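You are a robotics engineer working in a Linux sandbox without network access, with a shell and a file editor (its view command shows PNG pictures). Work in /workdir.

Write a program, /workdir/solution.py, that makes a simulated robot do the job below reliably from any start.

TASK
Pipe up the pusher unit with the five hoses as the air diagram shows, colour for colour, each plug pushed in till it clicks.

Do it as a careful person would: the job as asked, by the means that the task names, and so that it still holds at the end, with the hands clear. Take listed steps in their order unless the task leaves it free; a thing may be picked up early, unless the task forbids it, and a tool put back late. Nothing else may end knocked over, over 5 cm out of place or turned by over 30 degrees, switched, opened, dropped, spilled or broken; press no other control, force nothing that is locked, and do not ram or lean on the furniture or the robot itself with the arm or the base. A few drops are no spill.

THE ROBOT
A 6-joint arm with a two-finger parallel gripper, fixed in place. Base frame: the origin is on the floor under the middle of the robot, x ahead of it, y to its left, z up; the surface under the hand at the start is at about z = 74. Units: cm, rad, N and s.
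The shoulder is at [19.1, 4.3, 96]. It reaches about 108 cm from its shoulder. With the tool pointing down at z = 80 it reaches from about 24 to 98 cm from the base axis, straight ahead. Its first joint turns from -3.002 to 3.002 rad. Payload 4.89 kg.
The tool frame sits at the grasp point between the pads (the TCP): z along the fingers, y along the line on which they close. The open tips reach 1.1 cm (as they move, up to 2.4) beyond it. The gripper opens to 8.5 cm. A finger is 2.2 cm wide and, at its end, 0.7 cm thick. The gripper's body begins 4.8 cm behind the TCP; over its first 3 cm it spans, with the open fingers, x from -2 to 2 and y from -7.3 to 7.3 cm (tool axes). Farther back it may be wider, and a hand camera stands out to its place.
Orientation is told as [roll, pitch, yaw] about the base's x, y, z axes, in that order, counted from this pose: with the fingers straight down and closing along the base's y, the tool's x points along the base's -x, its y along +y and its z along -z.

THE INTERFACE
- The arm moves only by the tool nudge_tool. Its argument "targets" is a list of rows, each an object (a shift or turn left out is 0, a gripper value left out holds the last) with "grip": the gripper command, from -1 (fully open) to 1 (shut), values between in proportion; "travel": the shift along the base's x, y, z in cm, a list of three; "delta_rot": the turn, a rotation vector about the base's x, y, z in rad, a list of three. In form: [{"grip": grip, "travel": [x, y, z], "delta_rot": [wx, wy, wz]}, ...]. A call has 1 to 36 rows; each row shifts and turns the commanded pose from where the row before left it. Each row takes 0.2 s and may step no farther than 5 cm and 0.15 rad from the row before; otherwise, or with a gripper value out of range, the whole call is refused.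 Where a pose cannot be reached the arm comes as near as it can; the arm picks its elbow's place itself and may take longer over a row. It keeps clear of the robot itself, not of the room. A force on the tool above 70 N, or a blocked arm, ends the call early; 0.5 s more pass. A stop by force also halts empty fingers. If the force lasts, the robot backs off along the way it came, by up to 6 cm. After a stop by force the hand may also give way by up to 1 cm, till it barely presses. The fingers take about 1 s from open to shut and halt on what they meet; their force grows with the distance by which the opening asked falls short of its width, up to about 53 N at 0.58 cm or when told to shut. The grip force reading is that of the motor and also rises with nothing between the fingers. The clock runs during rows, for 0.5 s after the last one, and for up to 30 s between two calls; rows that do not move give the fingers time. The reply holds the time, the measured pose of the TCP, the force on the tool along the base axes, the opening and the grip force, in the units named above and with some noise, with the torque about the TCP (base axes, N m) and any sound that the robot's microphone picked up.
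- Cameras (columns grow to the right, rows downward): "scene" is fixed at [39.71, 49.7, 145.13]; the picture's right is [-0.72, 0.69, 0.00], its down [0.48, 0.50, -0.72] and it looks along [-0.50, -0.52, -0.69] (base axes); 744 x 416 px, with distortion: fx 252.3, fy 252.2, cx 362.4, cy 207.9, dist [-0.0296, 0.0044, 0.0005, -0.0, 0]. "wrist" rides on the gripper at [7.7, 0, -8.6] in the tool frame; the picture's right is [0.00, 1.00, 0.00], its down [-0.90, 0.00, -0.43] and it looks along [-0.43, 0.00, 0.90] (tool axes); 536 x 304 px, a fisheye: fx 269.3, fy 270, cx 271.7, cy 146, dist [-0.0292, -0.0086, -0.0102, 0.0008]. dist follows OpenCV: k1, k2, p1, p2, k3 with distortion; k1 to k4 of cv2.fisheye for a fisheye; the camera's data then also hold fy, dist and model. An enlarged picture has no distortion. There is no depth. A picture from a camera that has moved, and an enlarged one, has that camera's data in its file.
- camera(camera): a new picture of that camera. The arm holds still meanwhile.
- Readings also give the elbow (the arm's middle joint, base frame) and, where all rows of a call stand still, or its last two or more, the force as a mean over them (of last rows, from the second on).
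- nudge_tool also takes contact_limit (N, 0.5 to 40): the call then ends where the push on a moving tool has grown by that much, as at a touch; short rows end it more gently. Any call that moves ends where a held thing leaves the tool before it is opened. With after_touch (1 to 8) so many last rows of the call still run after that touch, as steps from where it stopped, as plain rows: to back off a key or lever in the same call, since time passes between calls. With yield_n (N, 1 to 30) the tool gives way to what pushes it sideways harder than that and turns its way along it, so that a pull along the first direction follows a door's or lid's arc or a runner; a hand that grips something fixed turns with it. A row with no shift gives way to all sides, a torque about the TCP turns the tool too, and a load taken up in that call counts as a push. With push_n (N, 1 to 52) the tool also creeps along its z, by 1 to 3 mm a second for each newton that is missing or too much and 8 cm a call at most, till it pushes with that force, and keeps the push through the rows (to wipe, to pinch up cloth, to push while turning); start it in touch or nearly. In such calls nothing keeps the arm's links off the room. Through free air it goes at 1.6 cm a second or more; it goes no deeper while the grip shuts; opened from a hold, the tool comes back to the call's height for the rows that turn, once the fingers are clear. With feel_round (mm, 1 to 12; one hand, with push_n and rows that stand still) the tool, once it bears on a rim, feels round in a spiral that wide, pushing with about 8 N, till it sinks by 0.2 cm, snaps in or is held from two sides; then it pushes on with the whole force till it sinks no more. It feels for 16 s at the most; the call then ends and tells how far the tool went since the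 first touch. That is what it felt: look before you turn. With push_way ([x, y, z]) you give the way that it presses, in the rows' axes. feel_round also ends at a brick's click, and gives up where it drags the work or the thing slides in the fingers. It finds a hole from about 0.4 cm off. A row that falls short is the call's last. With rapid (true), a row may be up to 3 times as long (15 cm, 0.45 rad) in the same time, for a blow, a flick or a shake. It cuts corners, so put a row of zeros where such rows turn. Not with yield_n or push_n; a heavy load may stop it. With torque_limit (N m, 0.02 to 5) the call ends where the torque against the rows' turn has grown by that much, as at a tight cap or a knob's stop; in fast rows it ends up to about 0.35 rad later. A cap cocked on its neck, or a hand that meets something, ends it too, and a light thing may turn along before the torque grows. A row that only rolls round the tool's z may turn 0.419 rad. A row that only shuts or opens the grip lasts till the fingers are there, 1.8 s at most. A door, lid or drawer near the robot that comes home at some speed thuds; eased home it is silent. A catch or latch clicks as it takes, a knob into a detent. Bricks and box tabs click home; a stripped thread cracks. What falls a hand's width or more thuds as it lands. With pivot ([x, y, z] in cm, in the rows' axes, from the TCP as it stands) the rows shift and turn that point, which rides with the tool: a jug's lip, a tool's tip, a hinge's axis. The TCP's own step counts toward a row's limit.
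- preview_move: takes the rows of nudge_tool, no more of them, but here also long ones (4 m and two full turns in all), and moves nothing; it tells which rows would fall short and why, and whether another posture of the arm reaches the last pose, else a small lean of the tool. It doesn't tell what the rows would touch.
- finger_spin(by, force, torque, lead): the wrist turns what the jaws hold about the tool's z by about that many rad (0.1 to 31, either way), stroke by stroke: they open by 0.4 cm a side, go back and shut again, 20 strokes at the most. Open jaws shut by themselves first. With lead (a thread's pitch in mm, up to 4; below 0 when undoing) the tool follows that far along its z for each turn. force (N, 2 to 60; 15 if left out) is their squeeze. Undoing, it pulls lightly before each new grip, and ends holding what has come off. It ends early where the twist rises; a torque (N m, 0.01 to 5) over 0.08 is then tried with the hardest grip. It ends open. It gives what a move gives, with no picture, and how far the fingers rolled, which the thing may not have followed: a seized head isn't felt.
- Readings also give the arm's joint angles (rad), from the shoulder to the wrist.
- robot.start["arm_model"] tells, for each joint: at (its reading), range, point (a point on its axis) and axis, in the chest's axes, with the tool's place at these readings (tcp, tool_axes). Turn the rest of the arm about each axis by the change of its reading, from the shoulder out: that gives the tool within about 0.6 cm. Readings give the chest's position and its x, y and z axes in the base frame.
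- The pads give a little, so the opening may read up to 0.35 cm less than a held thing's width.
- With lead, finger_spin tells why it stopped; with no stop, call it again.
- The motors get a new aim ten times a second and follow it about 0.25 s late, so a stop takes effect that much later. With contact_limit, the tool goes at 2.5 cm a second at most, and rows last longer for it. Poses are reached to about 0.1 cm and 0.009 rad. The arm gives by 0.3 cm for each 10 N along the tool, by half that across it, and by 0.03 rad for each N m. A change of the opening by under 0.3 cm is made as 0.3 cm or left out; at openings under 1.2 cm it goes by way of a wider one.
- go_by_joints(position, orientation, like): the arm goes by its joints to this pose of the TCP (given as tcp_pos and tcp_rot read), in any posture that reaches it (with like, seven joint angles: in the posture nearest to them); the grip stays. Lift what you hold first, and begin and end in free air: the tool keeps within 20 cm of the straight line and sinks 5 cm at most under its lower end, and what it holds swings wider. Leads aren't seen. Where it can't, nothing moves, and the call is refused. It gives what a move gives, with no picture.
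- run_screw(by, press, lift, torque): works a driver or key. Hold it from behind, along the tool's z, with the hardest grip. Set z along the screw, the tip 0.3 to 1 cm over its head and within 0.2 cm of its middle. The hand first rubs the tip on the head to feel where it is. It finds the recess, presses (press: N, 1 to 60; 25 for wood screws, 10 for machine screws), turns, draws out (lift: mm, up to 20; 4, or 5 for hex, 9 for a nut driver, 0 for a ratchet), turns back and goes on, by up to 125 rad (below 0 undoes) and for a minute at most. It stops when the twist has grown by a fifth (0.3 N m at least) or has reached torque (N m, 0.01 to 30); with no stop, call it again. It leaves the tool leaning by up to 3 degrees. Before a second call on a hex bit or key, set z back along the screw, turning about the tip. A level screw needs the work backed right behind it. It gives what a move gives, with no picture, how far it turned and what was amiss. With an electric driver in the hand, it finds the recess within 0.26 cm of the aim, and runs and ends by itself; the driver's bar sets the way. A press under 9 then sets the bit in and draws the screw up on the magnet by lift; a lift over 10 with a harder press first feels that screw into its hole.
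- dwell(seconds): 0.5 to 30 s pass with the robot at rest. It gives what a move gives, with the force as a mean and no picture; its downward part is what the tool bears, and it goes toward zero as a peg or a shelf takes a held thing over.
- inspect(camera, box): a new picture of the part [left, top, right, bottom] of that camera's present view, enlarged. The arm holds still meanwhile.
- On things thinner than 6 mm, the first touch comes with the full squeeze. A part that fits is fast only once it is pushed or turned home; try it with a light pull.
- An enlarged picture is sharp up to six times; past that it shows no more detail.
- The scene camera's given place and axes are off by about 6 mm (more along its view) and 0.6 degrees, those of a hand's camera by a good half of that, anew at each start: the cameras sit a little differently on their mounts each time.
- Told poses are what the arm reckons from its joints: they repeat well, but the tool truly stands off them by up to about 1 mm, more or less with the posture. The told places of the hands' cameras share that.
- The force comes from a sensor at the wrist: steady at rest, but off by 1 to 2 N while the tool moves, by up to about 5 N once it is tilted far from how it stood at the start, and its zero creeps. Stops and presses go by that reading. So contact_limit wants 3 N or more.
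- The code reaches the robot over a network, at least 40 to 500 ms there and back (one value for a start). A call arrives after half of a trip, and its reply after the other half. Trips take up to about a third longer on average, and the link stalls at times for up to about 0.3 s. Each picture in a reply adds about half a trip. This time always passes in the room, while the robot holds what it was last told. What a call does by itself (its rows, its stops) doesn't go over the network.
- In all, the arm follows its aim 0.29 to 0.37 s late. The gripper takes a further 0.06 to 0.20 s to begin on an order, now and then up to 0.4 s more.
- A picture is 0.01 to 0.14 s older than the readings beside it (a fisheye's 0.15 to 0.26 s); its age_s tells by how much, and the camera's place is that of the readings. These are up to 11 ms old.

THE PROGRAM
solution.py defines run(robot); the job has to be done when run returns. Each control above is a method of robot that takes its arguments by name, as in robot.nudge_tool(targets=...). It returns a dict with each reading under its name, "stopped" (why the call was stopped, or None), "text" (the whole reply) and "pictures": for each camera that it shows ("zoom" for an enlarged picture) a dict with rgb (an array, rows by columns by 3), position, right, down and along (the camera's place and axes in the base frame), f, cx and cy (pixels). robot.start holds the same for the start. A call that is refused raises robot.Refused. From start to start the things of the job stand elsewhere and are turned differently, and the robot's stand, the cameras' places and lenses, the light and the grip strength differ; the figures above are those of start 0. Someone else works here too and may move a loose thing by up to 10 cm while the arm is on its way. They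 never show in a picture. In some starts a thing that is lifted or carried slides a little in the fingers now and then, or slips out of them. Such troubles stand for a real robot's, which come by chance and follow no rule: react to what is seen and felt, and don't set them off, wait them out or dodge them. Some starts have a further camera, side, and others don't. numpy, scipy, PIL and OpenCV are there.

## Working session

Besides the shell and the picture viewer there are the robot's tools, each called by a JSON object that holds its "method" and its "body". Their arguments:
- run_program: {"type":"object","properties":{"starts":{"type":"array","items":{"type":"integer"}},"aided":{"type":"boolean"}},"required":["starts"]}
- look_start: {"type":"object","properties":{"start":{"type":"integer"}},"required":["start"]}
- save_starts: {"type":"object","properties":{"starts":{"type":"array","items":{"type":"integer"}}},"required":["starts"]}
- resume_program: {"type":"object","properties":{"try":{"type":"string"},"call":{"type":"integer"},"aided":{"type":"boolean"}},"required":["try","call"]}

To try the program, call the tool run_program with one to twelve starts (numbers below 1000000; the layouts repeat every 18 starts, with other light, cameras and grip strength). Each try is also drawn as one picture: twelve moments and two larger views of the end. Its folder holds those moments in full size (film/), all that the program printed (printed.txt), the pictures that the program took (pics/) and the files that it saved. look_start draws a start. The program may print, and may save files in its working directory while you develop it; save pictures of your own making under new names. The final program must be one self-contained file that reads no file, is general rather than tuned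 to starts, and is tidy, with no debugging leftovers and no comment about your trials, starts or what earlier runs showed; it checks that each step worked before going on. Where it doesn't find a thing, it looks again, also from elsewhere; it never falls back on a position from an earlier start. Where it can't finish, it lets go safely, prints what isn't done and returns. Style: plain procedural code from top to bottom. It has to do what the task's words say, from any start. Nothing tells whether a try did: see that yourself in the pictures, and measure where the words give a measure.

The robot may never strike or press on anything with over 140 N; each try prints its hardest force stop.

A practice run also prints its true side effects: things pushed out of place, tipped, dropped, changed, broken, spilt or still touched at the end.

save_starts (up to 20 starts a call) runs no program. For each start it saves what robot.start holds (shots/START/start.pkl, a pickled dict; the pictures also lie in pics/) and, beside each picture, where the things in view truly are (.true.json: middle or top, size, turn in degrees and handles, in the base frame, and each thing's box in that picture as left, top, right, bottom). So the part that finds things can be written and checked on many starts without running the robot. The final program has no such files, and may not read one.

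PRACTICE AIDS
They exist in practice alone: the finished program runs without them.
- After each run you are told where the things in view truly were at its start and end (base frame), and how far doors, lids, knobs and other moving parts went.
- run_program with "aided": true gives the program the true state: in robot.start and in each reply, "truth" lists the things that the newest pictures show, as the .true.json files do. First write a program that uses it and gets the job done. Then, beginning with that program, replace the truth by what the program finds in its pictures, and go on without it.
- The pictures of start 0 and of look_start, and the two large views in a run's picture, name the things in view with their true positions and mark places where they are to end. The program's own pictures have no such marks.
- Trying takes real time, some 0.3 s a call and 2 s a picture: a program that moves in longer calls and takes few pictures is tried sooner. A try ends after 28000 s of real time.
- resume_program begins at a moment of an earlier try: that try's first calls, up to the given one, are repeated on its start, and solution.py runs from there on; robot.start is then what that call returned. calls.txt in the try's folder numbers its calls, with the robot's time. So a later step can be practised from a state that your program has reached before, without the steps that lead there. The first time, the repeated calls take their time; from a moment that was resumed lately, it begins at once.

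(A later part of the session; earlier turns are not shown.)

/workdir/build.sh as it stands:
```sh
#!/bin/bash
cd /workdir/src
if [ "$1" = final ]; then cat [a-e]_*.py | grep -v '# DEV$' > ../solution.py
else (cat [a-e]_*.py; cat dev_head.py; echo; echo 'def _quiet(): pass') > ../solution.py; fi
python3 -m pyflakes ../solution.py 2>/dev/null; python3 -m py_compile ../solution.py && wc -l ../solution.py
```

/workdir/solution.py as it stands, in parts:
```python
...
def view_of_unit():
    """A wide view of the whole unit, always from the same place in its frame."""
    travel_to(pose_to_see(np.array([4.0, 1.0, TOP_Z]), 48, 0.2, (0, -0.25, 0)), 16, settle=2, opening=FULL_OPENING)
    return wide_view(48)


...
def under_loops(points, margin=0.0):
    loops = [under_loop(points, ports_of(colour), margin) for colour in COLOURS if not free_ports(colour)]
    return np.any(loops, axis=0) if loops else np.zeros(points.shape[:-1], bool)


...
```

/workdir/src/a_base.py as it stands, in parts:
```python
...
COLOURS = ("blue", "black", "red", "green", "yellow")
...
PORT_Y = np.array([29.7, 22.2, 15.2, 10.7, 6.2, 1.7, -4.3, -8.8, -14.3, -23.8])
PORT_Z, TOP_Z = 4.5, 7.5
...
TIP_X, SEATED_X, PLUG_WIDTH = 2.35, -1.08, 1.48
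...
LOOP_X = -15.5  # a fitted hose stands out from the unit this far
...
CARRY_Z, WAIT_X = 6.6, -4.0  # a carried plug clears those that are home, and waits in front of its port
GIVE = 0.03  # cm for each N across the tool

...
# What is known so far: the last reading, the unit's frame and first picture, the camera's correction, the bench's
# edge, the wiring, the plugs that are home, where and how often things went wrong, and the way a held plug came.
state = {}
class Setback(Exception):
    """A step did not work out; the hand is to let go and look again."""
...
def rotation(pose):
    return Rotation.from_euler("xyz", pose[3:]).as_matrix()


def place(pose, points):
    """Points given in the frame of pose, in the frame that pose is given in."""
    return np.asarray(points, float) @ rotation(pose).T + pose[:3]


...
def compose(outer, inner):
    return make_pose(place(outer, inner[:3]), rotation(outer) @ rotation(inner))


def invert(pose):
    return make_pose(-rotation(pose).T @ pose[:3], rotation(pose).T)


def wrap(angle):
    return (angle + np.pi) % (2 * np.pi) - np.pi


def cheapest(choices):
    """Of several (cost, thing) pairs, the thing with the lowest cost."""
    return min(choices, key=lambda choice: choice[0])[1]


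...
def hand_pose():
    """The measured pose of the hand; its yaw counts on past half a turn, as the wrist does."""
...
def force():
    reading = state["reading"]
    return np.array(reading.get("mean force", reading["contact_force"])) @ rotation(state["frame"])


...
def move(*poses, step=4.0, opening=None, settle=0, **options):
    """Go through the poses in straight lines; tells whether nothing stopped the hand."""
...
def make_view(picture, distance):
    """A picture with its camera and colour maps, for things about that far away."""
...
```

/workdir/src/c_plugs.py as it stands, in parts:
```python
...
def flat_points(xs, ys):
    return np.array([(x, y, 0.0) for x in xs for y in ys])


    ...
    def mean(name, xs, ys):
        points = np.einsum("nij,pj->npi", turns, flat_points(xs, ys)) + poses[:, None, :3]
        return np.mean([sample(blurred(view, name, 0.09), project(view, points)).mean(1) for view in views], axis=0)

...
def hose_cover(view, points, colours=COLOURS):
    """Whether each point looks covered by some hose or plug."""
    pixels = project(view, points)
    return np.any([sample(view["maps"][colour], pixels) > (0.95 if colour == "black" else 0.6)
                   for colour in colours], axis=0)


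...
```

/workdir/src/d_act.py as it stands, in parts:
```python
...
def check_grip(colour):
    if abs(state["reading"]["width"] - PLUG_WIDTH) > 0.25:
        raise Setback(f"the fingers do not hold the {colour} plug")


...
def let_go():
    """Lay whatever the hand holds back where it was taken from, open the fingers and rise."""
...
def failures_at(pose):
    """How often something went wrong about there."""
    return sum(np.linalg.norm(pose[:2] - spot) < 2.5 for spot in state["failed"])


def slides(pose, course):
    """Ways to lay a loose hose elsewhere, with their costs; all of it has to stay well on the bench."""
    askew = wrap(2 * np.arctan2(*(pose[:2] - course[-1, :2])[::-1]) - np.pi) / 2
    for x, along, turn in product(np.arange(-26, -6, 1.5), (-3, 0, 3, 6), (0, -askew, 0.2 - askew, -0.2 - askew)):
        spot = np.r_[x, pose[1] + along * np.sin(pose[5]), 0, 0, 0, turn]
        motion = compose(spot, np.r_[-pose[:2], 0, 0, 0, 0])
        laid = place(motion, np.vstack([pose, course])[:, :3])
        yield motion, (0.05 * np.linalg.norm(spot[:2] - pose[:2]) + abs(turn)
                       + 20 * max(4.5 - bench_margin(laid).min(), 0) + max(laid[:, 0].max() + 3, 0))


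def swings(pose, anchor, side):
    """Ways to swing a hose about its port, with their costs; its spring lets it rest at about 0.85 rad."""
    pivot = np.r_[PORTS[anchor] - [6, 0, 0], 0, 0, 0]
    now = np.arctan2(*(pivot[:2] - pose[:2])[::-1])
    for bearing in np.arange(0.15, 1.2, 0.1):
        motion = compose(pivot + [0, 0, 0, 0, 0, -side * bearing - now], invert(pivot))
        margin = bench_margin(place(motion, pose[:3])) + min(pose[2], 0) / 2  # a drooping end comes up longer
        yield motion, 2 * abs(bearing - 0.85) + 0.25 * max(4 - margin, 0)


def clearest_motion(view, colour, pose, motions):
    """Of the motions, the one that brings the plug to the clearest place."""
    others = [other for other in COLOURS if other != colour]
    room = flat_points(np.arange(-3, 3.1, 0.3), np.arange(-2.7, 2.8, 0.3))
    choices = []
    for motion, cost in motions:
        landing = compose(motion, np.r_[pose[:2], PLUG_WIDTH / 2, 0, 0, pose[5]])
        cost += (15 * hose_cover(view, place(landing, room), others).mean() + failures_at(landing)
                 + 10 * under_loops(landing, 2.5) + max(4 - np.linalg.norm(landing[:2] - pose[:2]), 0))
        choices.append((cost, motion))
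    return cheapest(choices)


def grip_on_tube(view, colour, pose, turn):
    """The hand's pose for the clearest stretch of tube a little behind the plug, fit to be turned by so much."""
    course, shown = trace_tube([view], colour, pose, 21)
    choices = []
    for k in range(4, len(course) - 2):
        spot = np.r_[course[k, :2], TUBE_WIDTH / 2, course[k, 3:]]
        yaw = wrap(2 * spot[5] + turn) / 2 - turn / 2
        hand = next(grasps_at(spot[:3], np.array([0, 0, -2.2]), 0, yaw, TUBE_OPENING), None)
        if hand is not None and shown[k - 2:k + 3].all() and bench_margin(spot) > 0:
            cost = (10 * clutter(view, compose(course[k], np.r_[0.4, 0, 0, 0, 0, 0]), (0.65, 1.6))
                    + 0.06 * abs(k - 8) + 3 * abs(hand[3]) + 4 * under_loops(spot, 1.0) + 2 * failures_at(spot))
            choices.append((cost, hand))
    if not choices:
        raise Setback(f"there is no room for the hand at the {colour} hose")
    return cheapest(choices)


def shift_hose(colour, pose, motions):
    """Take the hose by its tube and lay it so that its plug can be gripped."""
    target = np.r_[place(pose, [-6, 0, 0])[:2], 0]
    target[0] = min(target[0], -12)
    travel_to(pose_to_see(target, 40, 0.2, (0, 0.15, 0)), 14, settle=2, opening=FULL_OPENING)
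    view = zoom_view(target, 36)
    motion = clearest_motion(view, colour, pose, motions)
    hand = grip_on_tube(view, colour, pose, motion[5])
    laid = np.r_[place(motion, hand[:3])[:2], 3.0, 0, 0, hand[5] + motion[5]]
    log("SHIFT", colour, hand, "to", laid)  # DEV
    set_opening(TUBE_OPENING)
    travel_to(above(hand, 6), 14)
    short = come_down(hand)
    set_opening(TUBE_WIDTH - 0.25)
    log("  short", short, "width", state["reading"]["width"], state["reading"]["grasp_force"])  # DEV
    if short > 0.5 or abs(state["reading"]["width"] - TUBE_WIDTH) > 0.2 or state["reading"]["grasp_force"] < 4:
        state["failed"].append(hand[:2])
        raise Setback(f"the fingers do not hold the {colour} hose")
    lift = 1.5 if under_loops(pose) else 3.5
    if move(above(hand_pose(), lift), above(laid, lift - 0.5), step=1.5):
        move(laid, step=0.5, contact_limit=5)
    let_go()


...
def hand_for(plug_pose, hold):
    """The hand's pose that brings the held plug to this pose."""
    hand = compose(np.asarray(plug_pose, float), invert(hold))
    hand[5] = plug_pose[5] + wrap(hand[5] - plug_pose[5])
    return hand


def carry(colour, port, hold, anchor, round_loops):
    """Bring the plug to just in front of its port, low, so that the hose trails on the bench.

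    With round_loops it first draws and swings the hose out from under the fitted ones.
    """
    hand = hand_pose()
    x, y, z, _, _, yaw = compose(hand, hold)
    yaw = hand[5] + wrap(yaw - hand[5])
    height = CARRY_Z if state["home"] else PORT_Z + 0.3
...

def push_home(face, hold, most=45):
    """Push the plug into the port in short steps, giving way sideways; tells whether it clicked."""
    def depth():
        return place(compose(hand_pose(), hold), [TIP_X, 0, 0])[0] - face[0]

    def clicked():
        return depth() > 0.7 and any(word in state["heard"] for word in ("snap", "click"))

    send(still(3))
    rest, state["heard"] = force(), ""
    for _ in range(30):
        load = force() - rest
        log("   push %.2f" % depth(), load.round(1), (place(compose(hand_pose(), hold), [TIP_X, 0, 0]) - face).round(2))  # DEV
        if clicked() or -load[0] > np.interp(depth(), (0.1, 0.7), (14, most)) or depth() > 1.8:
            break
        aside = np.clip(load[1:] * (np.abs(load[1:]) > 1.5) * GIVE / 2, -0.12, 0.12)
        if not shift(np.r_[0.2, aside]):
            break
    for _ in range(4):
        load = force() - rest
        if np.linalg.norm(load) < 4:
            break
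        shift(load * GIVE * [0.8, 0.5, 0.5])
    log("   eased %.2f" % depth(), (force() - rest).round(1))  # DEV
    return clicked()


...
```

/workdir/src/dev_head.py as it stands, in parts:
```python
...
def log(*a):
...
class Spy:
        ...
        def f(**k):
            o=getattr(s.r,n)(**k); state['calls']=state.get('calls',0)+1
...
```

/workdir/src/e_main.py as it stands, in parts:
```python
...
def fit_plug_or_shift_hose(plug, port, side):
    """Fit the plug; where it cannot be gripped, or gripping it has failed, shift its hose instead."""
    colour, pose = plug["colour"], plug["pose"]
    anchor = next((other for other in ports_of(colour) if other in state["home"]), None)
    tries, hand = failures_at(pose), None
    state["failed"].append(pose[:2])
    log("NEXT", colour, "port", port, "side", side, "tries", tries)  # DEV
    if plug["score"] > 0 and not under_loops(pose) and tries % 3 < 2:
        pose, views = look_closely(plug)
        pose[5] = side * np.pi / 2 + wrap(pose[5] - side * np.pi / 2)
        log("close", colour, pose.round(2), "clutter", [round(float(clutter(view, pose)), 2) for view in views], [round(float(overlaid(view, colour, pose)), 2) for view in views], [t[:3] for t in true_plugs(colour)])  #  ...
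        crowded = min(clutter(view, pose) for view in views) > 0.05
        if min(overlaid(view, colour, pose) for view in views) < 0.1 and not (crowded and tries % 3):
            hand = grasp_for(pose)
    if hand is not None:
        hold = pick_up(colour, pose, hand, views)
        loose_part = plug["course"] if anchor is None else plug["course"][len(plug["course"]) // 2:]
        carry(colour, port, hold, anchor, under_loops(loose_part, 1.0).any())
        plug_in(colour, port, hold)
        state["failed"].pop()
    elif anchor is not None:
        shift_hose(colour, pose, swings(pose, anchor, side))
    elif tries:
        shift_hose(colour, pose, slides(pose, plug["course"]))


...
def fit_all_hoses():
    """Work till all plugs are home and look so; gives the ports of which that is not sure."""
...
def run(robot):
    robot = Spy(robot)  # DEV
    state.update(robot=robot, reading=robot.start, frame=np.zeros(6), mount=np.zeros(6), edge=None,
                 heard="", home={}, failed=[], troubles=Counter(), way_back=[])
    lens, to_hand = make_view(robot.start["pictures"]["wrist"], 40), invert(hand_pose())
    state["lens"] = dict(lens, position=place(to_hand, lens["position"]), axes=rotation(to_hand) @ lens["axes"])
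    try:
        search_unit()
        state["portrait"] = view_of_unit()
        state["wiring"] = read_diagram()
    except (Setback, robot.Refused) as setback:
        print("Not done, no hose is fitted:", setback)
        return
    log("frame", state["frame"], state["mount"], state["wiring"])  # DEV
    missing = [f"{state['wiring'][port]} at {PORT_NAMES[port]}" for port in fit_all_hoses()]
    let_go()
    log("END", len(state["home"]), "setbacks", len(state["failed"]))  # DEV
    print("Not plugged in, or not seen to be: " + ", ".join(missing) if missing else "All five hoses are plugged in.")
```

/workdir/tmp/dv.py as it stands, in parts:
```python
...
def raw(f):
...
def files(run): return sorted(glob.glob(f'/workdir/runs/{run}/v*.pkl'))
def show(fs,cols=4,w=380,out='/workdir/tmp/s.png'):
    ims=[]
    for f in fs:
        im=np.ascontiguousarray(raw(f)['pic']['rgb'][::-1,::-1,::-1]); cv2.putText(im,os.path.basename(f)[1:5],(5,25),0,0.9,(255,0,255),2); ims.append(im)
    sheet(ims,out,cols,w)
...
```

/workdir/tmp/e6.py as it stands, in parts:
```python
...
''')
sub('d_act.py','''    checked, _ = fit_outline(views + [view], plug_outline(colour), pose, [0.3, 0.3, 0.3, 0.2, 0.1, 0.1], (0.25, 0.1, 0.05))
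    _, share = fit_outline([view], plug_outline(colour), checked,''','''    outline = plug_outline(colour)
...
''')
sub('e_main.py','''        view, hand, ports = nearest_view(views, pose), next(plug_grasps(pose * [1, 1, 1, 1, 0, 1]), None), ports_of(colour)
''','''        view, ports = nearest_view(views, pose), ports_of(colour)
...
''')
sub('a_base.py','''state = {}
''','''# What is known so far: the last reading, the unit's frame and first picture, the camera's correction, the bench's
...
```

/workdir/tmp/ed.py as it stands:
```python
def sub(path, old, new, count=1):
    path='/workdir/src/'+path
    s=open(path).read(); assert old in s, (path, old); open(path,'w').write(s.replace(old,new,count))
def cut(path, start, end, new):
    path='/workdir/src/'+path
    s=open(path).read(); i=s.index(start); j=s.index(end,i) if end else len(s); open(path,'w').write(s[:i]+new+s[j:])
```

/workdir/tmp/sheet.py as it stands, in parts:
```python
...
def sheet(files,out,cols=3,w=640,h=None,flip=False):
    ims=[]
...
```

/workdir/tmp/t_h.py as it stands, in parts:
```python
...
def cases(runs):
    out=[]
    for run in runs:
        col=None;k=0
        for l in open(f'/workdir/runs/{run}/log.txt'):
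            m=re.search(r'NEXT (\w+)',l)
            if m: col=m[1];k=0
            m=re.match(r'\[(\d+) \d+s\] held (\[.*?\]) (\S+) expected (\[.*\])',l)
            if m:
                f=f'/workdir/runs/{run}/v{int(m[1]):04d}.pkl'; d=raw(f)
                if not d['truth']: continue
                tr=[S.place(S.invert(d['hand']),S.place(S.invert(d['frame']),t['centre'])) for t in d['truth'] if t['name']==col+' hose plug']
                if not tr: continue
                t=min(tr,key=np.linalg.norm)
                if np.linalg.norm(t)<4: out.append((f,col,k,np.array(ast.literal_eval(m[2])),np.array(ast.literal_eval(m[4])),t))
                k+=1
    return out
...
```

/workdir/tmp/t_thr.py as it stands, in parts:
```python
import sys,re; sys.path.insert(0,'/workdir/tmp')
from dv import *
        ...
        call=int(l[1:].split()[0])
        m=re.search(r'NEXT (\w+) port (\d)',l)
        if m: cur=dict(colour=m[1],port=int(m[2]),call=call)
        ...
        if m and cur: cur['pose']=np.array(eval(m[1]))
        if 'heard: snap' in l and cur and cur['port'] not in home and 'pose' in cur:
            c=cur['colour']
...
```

```bash
cd /workdir; cat > tmp/mkres.py <<'E'
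# mkres.py RUN CALL [actions]: dev build that goes on from that call of the run
import sys,re,os,subprocess
run,call=sys.argv[1],int(sys.argv[2]); n=int(sys.argv[3]) if len(sys.argv)>3 else 70
sys.path.insert(0,'/workdir/tmp'); from dv import *
subprocess.run('/workdir/build.sh')
L=[l for l in open(f'/workdir/runs/{run}/log.txt').read().splitlines() if int(l[1:].split()[0])<=call]
home={}
for l in L:
    m=re.search(r'NEXT (\w+) port (\d)',l)
    if m: cur=(int(m[2]),m[1])
    if 'heard: snap' in l: home[cur[0]]=cur[1]
    if '] edge' in l: edge=eval(l.split('edge')[1])
    if '] frame' in l: wiring=eval(l[l.index('('):])
d=raw([f for f in files(run) if int(f[-8:-4])<=call][-1])
open('/workdir/solution.py','a').write(f'''
MOST_ATTEMPTS={n}
PEEK=True
def run(robot):
    robot=Spy(robot)
    state.update(robot=robot,reading=robot.dwell(seconds=0.5),frame=np.zeros(6),mount=np.zeros(6),heard="",home={home},failed=[],aims=[],troubles=Counter(),way_back=[])
    lens,to_hand=make_view(robot.camera(camera="wrist")["pictures"]["wrist"],40),invert(hand_pose())
    state["lens"]=dict(lens,position=place(to_hand,lens["position"]),axes=rotation(to_hand)@lens["axes"])
    state.update(frame=np.array({d['frame'].tolist()}),mount=np.array({d['mount'].tolist()}),wiring={wiring})
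    state["edge"]=compose(state["frame"],np.array({edge}))
    state["portrait"]=view_of_unit()
    log("left",fit_all_hoses()); let_go(); log("END",len(state["home"]))
''')
print(home)
E
cat >> src/dev_head.py <<'E'
PEEK=False
def peek():
    if not PEEK: return
    if 'scene' not in state: state['scene']=state['robot'].camera(camera='scene')['pictures']['scene']
    p=state['scene']; d=place(state['frame'],hand_pose()[:3]*[1,1,0.5])-np.array(p['position'])
    u,v=[p['f']*(d@np.array(p[k]))/(d@np.array(p['along']))+p[c] for k,c in (('right','cx'),('down','cy'))]
    h,w=p['rgb'].shape[:2]; a=int(np.clip(u-85,0,w-170)); b=int(np.clip(v-85,0,h-170))
    state['robot'].inspect(camera='scene',box=[a,b,a+170,b+170])
E
python - <<'E'
import sys; sys.path.insert(0,'/workdir/tmp')
from ed import *
cut('d_act.py','def carry(','def push_home(','''def way_to_port(start, port, anchor, loose_part):
    """The plug's poses on its way to just in front of the port, low, so that the hose trails on the bench.

    A hose that lies under fitted ones is first drawn out, or it would end up wound round them.
    """
    x, y, z, _, _, yaw = start
    height = CARRY_Z if state["home"] else PORT_Z + 0.3
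    round_loops = under_loops(loose_part, 1.0).any()
    widest = 0.7 if round_loops and anchor is None else np.pi / 2
    trailing = np.clip(yaw, -widest, widest)
    last_y = PORT_Y[port] - (4 * np.sin(trailing) if anchor is None else 0)
    out = min(x, LOOP_X - 3.5)
    if anchor is None and under_loops(loose_part, -1.0).sum() > 6:
        side = np.sign(yaw)
        way = [[out, y + 3 * side, 5, 0, 0, yaw], [out - 1, y + 8 * side, HANGING_Z, 0, 0, side * np.pi / 2],
               [LOOP_X - 5, last_y - 12 * side, HANGING_Z, 0, 0, side * np.pi / 2],
               [LOOP_X - 4, last_y, height, 0, 0, side * 1.3], [LOOP_X - 2, last_y, height, 0, 0, trailing]]
    elif round_loops:
        out_y = y if anchor is None else np.clip(y, PORT_Y[anchor] - 20, PORT_Y[anchor] + 20)
        way = [[out, out_y, max(z, 2.5), 0, 0, yaw], [max(out, LOOP_X - 5), last_y, 4.0, 0, 0, trailing],
               [LOOP_X - 2, last_y, height, 0, 0, trailing]]
    else:
        way = [[min(x, WAIT_X - 1), y, height, 0, 0, yaw]]
    if anchor is None:
        way.append([WAIT_X - 1, last_y, height, 0, 0, trailing])
    else:
        way.append([WAIT_X - 3, last_y, height, 0, 0, 0.15 * yaw])
    return way + [[WAIT_X, PORT_Y[port], height, 0, 0, 0]]


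def carry(colour, port, hold, anchor, loose_part):
    """Bring the held plug to just in front of its port."""
    hand = hand_pose()
    start = compose(hand, hold)
    start[5] = hand[5] + wrap(start[5] - hand[5])
    for pose in way_to_port(start, port, anchor, loose_part):
        if not move(hand_for(pose, hold), step=2.0):
            raise Setback(f"the {colour} hose was stopped on its way")
        state["way_back"].append(hand_for(pose, hold))
        log("  way", np.array(pose), force())  # DEV
        peek()  # DEV
        check_grip(colour)


''')
sub('e_main.py','carry(colour, port, hold, anchor, under_loops(loose_part, 1.0).any())','carry(colour, port, hold, anchor, loose_part)')
sub('a_base.py','''GIVE = 0.03''','''HANGING_Z = 30.0  # a hose that is held this high by one plug hangs free
GIVE = 0.03''')
E
python tmp/mkres.py 018_start128 569 2
```

```text
1436 ../solution.py
{7: 'yellow', 9: 'yellow', 5: 'green', 2: 'blue', 0: 'blue', 3: 'black', 1: 'black', 8: 'green'}
```

{"method": "resume_program", "body": {"try": "018_start128", "call": 569}}

```text
start 128: the program ran to its end; ended at 1040 s after 109 calls; force stops 0; side effects: none; picture: runs/023_start128/film.png
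truly, at the start (base frame, cm): blue hose middle [70.4, -30.7, 74.4]; blue hose plug middle [77.9, -15.7, 74.7], turned -26.0 degrees; blue hose plug middle [63.0, -45.7, 74.7], turned -27.0 degrees; black hose middle [55.2, -24.2, 74.4]; black hose plug middle [67.1, -12.5, 74.7], turned -45.0 degrees; black hose plug middle [43.3, -36.1, 74.7], turned -45.0 degrees; red hose middle [51.4, -46.4, 74.6]; red hose plug middle [64.7, -37.0, 74.7], turned -45.0 degrees; red hose plug middle [35.5, -50.7, 74.7], turned 96.0 degrees; green hose middle [41.3, -56.5, 74.7]; green hose plug middle [48.2, -41.3, 74.8], turned -28.0 degrees; green hose plug middle [32.7, -70.8, 74.7], turned -35.0 degrees; yellow hose middle [36.0, -74.2, 74.4]; yellow hose plug middle [50.1, -65.0, 74.7], turned -57.0 degrees; yellow hose plug middle [22.1, -83.5, 74.7], turned -57.0 degrees
truly, at the end (base frame, cm): blue hose middle [72.2, -35.6, 77.4]; blue hose plug middle [83.6, -36.0, 78.5], turned -132.0 degrees; blue hose plug middle [73.6, -46.4, 78.5], turned 48.0 degrees; black hose middle [67.8, -39.7, 77.7]; black hose plug middle [78.4, -41.4, 78.5], turned -133.0 degrees; black hose plug middle [70.4, -49.7, 78.5], turned 49.0 degrees; red hose middle [57.2, -50.4, 78.1]; red hose plug middle [67.3, -52.8, 78.5], turned -135.0 degrees; red hose plug middle [59.9, -60.4, 78.5], turned -133.0 degrees; green hose middle [52.4, -56.1, 77.9]; green hose plug middle [64.1, -56.1, 78.5], turned 45.0 degrees; green hose plug middle [52.9, -67.5, 78.5], turned 45.0 degrees; yellow hose middle [45.2, -63.3, 77.5]; yellow hose plug middle [56.7, -63.5, 78.5], turned -131.0 degrees; yellow hose plug middle [46.3, -74.3, 78.5], turned 48.0 degrees; pusher unit middle [66.4, -60.7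, 78.8], turned -134.0 degrees
```

```bash
cd /workdir; grep -av ' push ' runs/023_start128/log.txt | cut -c1-150 | grep -aE 'way|free|held|NEXT|SETB|stopped'; python - <<'E'
import sys; sys.path.insert(0,'tmp')
from dv import *
ims=[]
for f in files('023_start128'):
    d=raw(f)
    if d['args'].get('camera')=='scene' and 'box' in d['args']:
        im=np.ascontiguousarray(d['pic']['rgb'][:,:,::-1]); cv2.putText(im,f[-8:-4],(5,25),0,0.9,(255,0,255),2); ims.append(im)
print(len(ims),ims[0].shape)
sheet(ims[:8],'tmp/s.png',4,400)
E
```

```text
[12 914s] NEXT red port 6 side -1 tries 0
[26 936s] held [0.344, -0.017, -1.726, 0.001, -0.006, 0.0] 0.985 expected [0.375, 0.0, -1.789, -0.0, -0.001, -0.0]
[27 938s]   way [-19.06, -20.411, 5.0, 0.0, 0.0, -2.112] [0.57, 0.418, -0.8]
[30 942s]   way [-20.06, -25.411, 30.0, 0.0, 0.0, -1.571] [0.562, -0.289, -1.2]
[32 947s]   way [-20.5, 10.277, 30.0, 0.0, 0.0, -1.571] [0.137, -0.426, -0.6]
[34 950s]   way [-19.5, -1.723, 6.6, 0.0, 0.0, -1.3] [0.214, 0.21, -0.4]
[36 952s]   way [-17.5, -1.723, 6.6, 0.0, 0.0, -0.7] [-0.141, 0.002, -0.8]
[38 955s]   way [-5.0, -1.723, 6.6, 0.0, 0.0, -0.7] [-0.214, -0.21, -0.4]
[40 957s]   way [-4.0, -4.3, 6.6, 0.0, 0.0, 0.0] [0.006, 0.566, -0.8]
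[43 959s] held [0.328, -0.011, -1.737, 0.168, -0.023, -0.005] 0.953 expected [0.344, -0.017, -1.726, 0.0, -0.006, 0.0]
[66 986s]   free end [([-25.8, 15.3, 0.0, 2.1], np.float64(1.3))] trace [-26.6, 15.9] 0.94 []
[66 986s] NEXT red port 4 side 1 tries 0
[80 1008s] held [0.486, 0.065, -1.853, -0.211, -0.009, 0.001] 0.985 expected [0.477, -0.0, -1.846, -0.0, 0.0, 0.0]
[81 1010s]   way [-25.751, 15.226, 6.6, 0.0, 0.0, 2.075] [0.283, -0.003, -0.8]
[83 1014s]   way [-7.0, 6.2, 6.6, 0.0, 0.0, 0.311] [-0.419, 0.429, -0.4]
[85 1015s]   way [-4.0, 6.2, 6.6, 0.0, 0.0, 0.0] [-0.423, 0.146, -0.8]
[88 1017s] held [0.457, 0.0, -1.833, -0.238, -0.001, 0.004] 0.831 expected [0.486, 0.065, -1.853, -0.0, -0.009, 0.001]
10 (417, 744, 3)
```

View /workdir/tmp/s.png

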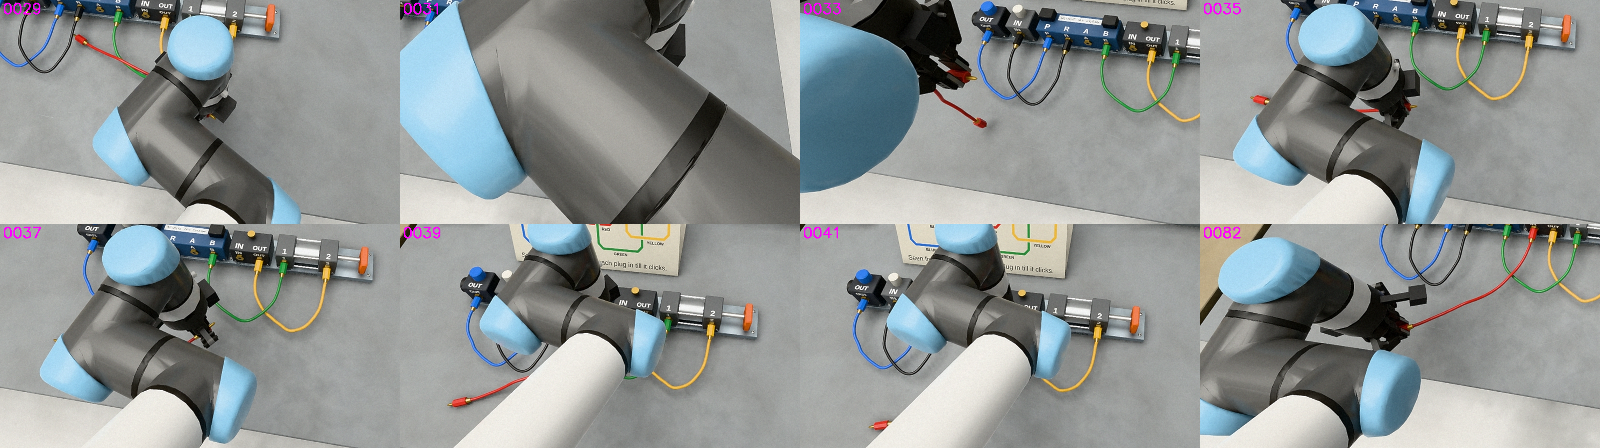

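```bash
cd /workdir; python - <<'E'
import sys; sys.path.insert(0,'/workdir/tmp')
from ed import *
sub('d_act.py','''        yield motion, (0.05 * np.linalg.norm(spot[:2] - pose[:2]) + abs(turn)
''','''        yield motion, (0.05 * np.linalg.norm(spot[:2] - pose[:2]) + abs(turn) + 2 * under_loops(laid).mean()
''')
sub('d_act.py','for bearing in np.arange(0.15, 1.2, 0.1):','for bearing in np.arange(-0.45, 1.2, 0.1):')
cut('d_act.py','def clearest_motion(','def grip_on_tube(','''def clearest_motion(view, colour, pose, motions):
    """Of the motions, the one that brings the plug to the clearest place that has not been aimed at before."""
    others = [other for other in COLOURS if other != colour]
    room = flat_points(np.arange(-3, 3.1, 0.3), np.arange(-2.7, 2.8, 0.3))
    choices = []
    for motion, cost in motions:
        landing = compose(motion, np.r_[pose[:2], PLUG_WIDTH / 2, 0, 0, pose[5]])
        aimed = sum(hose == colour and np.linalg.norm(landing[:2] - aim) < 4.5 for hose, aim in state["aims"])
        cost += (15 * hose_cover(view, place(landing, room), others).mean() + failures_at(landing) + 3 * aimed
                 + 10 * under_loops(landing, 2.5) + max(5 - np.linalg.norm(landing[:2] - pose[:2]), 0))
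        choices.append((cost, motion))
    motion = cheapest(choices)
    state["aims"].append((colour, place(motion, pose[:3])[:2]))
    return motion


''')
sub('d_act.py','''    lift = 1.5 if under_loops(pose) else 3.5
''','''    overhang = np.linalg.norm(hand[:2] - pose[:2])  # the plug droops by about half of this
    lift = 1.5 if under_loops(pose) else max(0.5 * overhang, 3.5)
''')
sub('e_main.py','failed=[], troubles','failed=[], aims=[], troubles')
sub('a_base.py','''# edge, the wiring, the plugs that are home, where and how often things went wrong, and the way a held plug came.''','''# edge, the wiring, the plugs that are home, where and how often things went wrong, where plugs were to be shifted
# to, and the way a held plug came.''')
E
grep -a "unit \[" runs/018_start134/log.txt | cut -d' ' -f1 | tr '\n' ' '; python tmp/mkres.py 018_start134 242 4;  awk -F'[][ ]' '$2>=225 && $2<=252' runs/018_start134/log.txt | grep -aE 'NEXT|snap|eased|unit'
```

```text
[26 [75 [120 [169 [188 [244 [301 [320 [365 [410 [451 [459 [478 [523 [542 [584 1441 ../solution.py
{0: 'blue', 2: 'blue', 7: 'yellow', 9: 'yellow'}
[237 328s]    heard: snap
[240 331s]    eased 1.34 [-0.3, -0.0, -3.0]
[244 337s] unit [0.0, 0.0, 0.0, 0.0, 0.0, -0.002] 0.996
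[250 348s] NEXT black port 1 side 1 tries 0
```

{"method": "resume_program", "body": {"try": "018_start134", "call": 242}}

```text
start 134: the program ran to its end; ended at 573 s after 177 calls; force stops 0; side effects: none; picture: runs/024_start134/film.png
truly, at the start (base frame, cm): blue hose middle [70.1, -12.9, 74.5]; blue hose plug middle [84.3, -4.2, 74.7], turned -57.0 degrees; blue hose plug middle [55.2, -20.6, 74.8], turned -72.0 degrees; black hose middle [61.4, -15.2, 74.4]; black hose plug middle [70.6, -1.2, 74.7], turned -33.0 degrees; black hose plug middle [52.3, -29.2, 74.7], turned -33.0 degrees; red hose middle [52.6, -29.3, 75.3]; red hose plug middle [56.7, -13.4, 74.9], turned -33.0 degrees; red hose plug middle [45.1, -44.2, 74.7], turned -35.0 degrees; green hose middle [29.4, -40.6, 74.4]; green hose plug middle [42.1, -29.6, 74.7], turned -49.0 degrees; green hose plug middle [16.7, -51.6, 74.7], turned -49.0 degrees; yellow hose middle [31.3, -46.9, 74.4]; yellow hose plug middle [45.1, -37.3, 74.7], turned -55.0 degrees; yellow hose plug middle [17.7, -56.6, 74.7], turned -55.0 degrees; pusher unit middle [57.5, -43.4, 78.8], turned -135.0 degrees
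truly, at the end (base frame, cm): blue hose middle [63.6, -18.4, 77.5]; blue hose plug middle [75.0, -18.9, 78.5], turned -132.0 degrees; blue hose plug middle [64.8, -29.2, 78.5], turned 53.0 degrees; black hose middle [59.1, -22.4, 77.7]; black hose plug middle [69.7, -24.2, 78.5], turned -134.0 degrees; black hose plug middle [61.6, -32.4, 78.5], turned 47.0 degrees; red hose middle [52.8, -31.9, 74.4]; red hose plug middle [60.7, -17.1, 74.7], turned -28.0 degrees; red hose plug middle [45.1, -46.8, 74.7], turned -28.0 degrees; green hose middle [42.7, -28.3, 75.8]; green hose plug middle [55.3, -38.8, 78.5], turned -135.0 degrees; green hose plug middle [31.4, -19.9, 68.0], turned 174.0 degrees; yellow hose middle [36.3, -45.9, 77.6]; yellow hose plug middle [47.8, -46.2, 78.5], turned -132.0 degrees; yellow hose plug middle [37.3, -56.9, 78.5], turned 47.0 degrees; pusher unit middle [57.5, -43.4, 78.8], turned -135.0 degrees
```

```bash
cd /workdir; grep -av ' push ' runs/024_start134/log.txt | cut -c1-150 | grep -aE 'way|free|SHIFT|NEXT|SETB|stopped|option'; python - <<'E'
import sys; sys.path.insert(0,'tmp')
from dv import *
ims=[]
for f in files('024_start134'):
    d=raw(f)
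    if d['args'].get('camera')=='scene' and 'box' in d['args']:
        im=np.ascontiguousarray(d['pic']['rgb'][:,:,::-1]); cv2.putText(im,f[-8:-4],(5,25),0,0.9,(255,0,255),2); ims.append(im)
print(len(ims),ims[0].shape)
sheet(ims[:16],'tmp/s.png',4,380)
E
```

```text
[12 351s]   option black [-16.58, 39.12, 0.74, 0.0, -0.4, 1.89] 0.89 shown 0.98 False 2.8 4.91
[12 351s]   option black [-9.94, 6.42, 0.74, 0.0, -0.27, -1.41] 0.8 shown 1.0 False 2.8 8.82
[12 351s]   option red [-2.58, -10.93, 0.74, 0.0, 0.02, -1.3] 0.89 shown 1.0 False 4.0 19.03
[12 351s]   option red [-12.34, 20.22, 0.74, 0.0, -0.34, 1.97] 0.76 shown 1.0 False 4.0 21.66
[12 351s]   option green [-24.06, -33.65, 0.74, 0.0, 0.3, -1.79] 0.99 shown 0.98 False 2.8 5.8
[12 351s]   option green [-16.76, -1.06, 0.74, 0.0, 0.31, 1.34] 0.99 shown 0.98 False 2.8 5.2
[12 351s] NEXT black port 1 side 1 tries 0
[27 379s]   way [-19.0, 42.204, 5.0, 0.0, 0.0, 1.778] [-0.637, -0.068, -0.8]
[30 383s]   way [-20.0, 47.204, 30.0, 0.0, 0.0, 1.571] [-0.706, 0.427, -0.9]
[32 388s]   way [-20.5, 7.623, 30.0, 0.0, 0.0, 1.571] [-0.847, 0.427, -1.0]
[34 392s]   way [-19.5, 19.623, 6.6, 0.0, 0.0, 1.3] [-0.353, 0.072, -0.1]
[36 394s]   way [-17.5, 19.623, 6.6, 0.0, 0.0, 0.7] [-1.059, 0.499, 0.0]
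[38 396s]   way [-5.0, 19.623, 6.6, 0.0, 0.0, 0.7] [-1.06, 0.075, 0.1]
[40 398s]   way [-4.0, 22.2, 6.6, 0.0, 0.0, 0.0] [-1.06, 0.216, -0.8]
[64 423s]   free end [([-31.1, 17.8, 1.1, -3.1], np.float64(1.02)), ([-1.5, -8.6, 0.2, -2.8], np.float64(0.51))] trace [-34.4, 16.8] 0.85 []
[64 423s] NEXT black port 3 side -1 tries 0
[70 432s] SHIFT black [-24.535, 20.132, 2.55, 0.0, 0.0, 0.116] to [-17.008, 7.145, 3.0, 0.0, 0.0, 0.944]
[83 457s]   free end [([-22.3, 0.6, 0.3, -1.8], np.float64(1.27)), ([-1.5, -8.6, 0.3, -2.7], np.float64(0.51)), ([-13.0, 17.5, 0.3, -2.1], np.float64(
[83 457s] NEXT black port 3 side -1 tries 0
[98 479s]   way [-22.293, 0.523, 6.6, 0.0, 0.0, -1.872] [0.071, 0.07, -0.5]
[100 482s]   way [-7.0, 10.7, 6.6, 0.0, 0.0, -0.281] [-0.921, -0.35, 0.1]
[102 484s]   way [-4.0, 10.7, 6.6, 0.0, 0.0, 0.0] [-0.85, -0.421, 0.1]
[132 519s]   option red [-2.62, -10.9, 0.74, 0.0, 0.03, -1.29] 0.9 shown 1.0 False 2.0 16.93
[132 519s]   option red [-12.27, 20.46, 0.74, 0.0, -0.35, 1.89] 0.81 shown 1.0 False 2.0 20.09
[132 519s]   option green [-24.08, -33.66, 0.74, 0.0, -0.23, -1.84] 0.99 shown 0.98 False 2.8 5.79
[132 519s]   option green [-16.79, -1.07, 0.74, 0.0, 0.33, 1.34] 0.99 shown 0.98 False 2.8 5.2
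[132 519s] NEXT green port 5 side 1 tries 0
[147 542s]   way [-16.761, -1.062, 6.6, 0.0, 0.0, 1.416] [-0.636, 0.073, -0.5]
[149 544s]   way [-5.0, -2.252, 6.6, 0.0, 0.0, 1.416] [-0.637, -0.068, -0.5]
[151 547s]   way [-4.0, 1.7, 6.6, 0.0, 0.0, 0.0] [-0.568, -0.564, 0.2]
13 (417, 744, 3)
```

View /workdir/tmp/s.png

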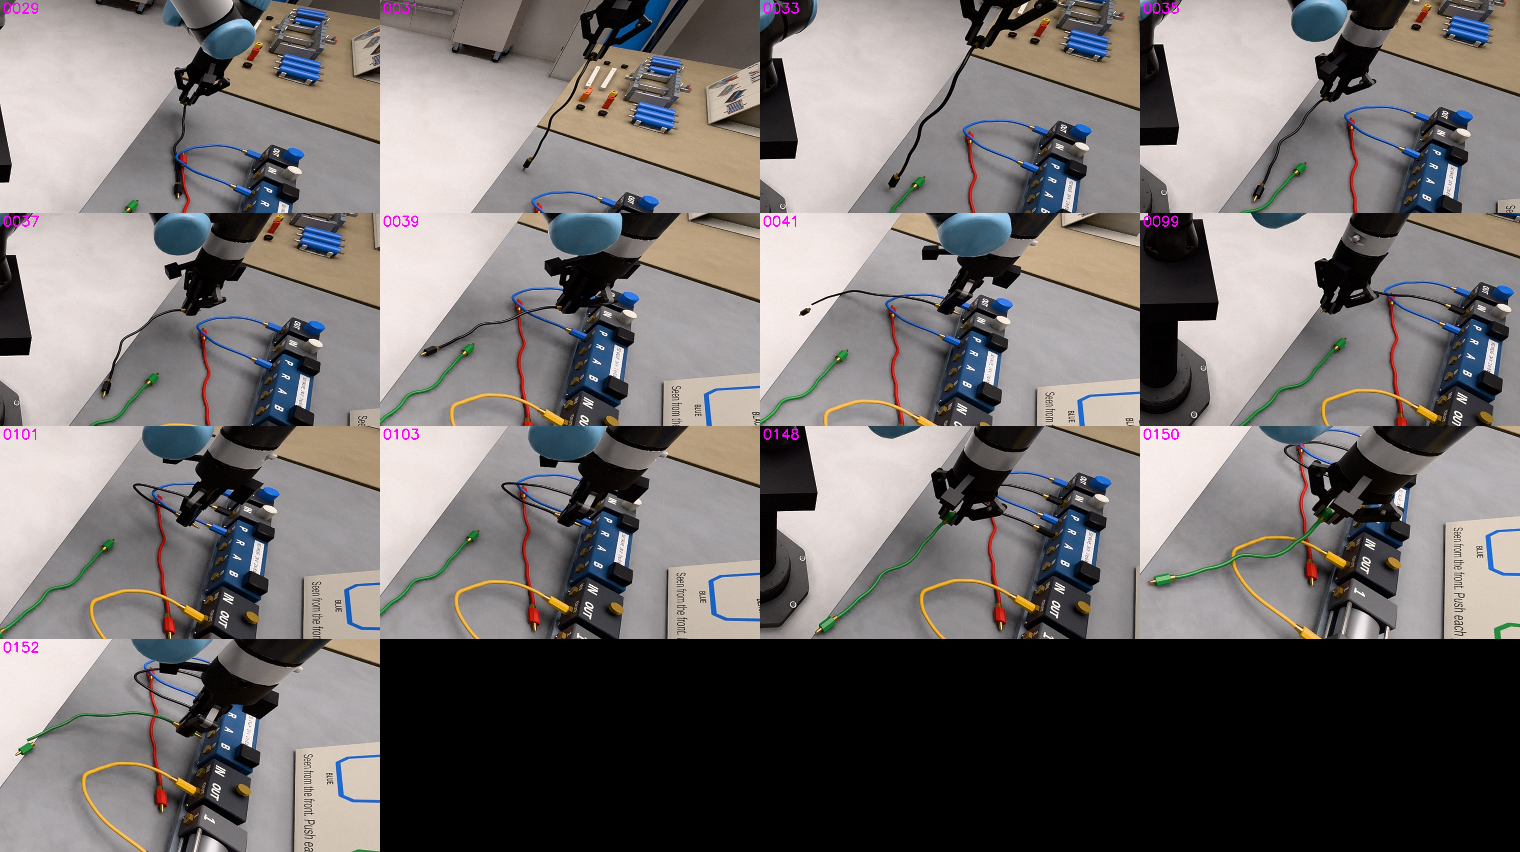

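```bash
cd /workdir; ./build.sh
```

```text
1441 ../solution.py
```

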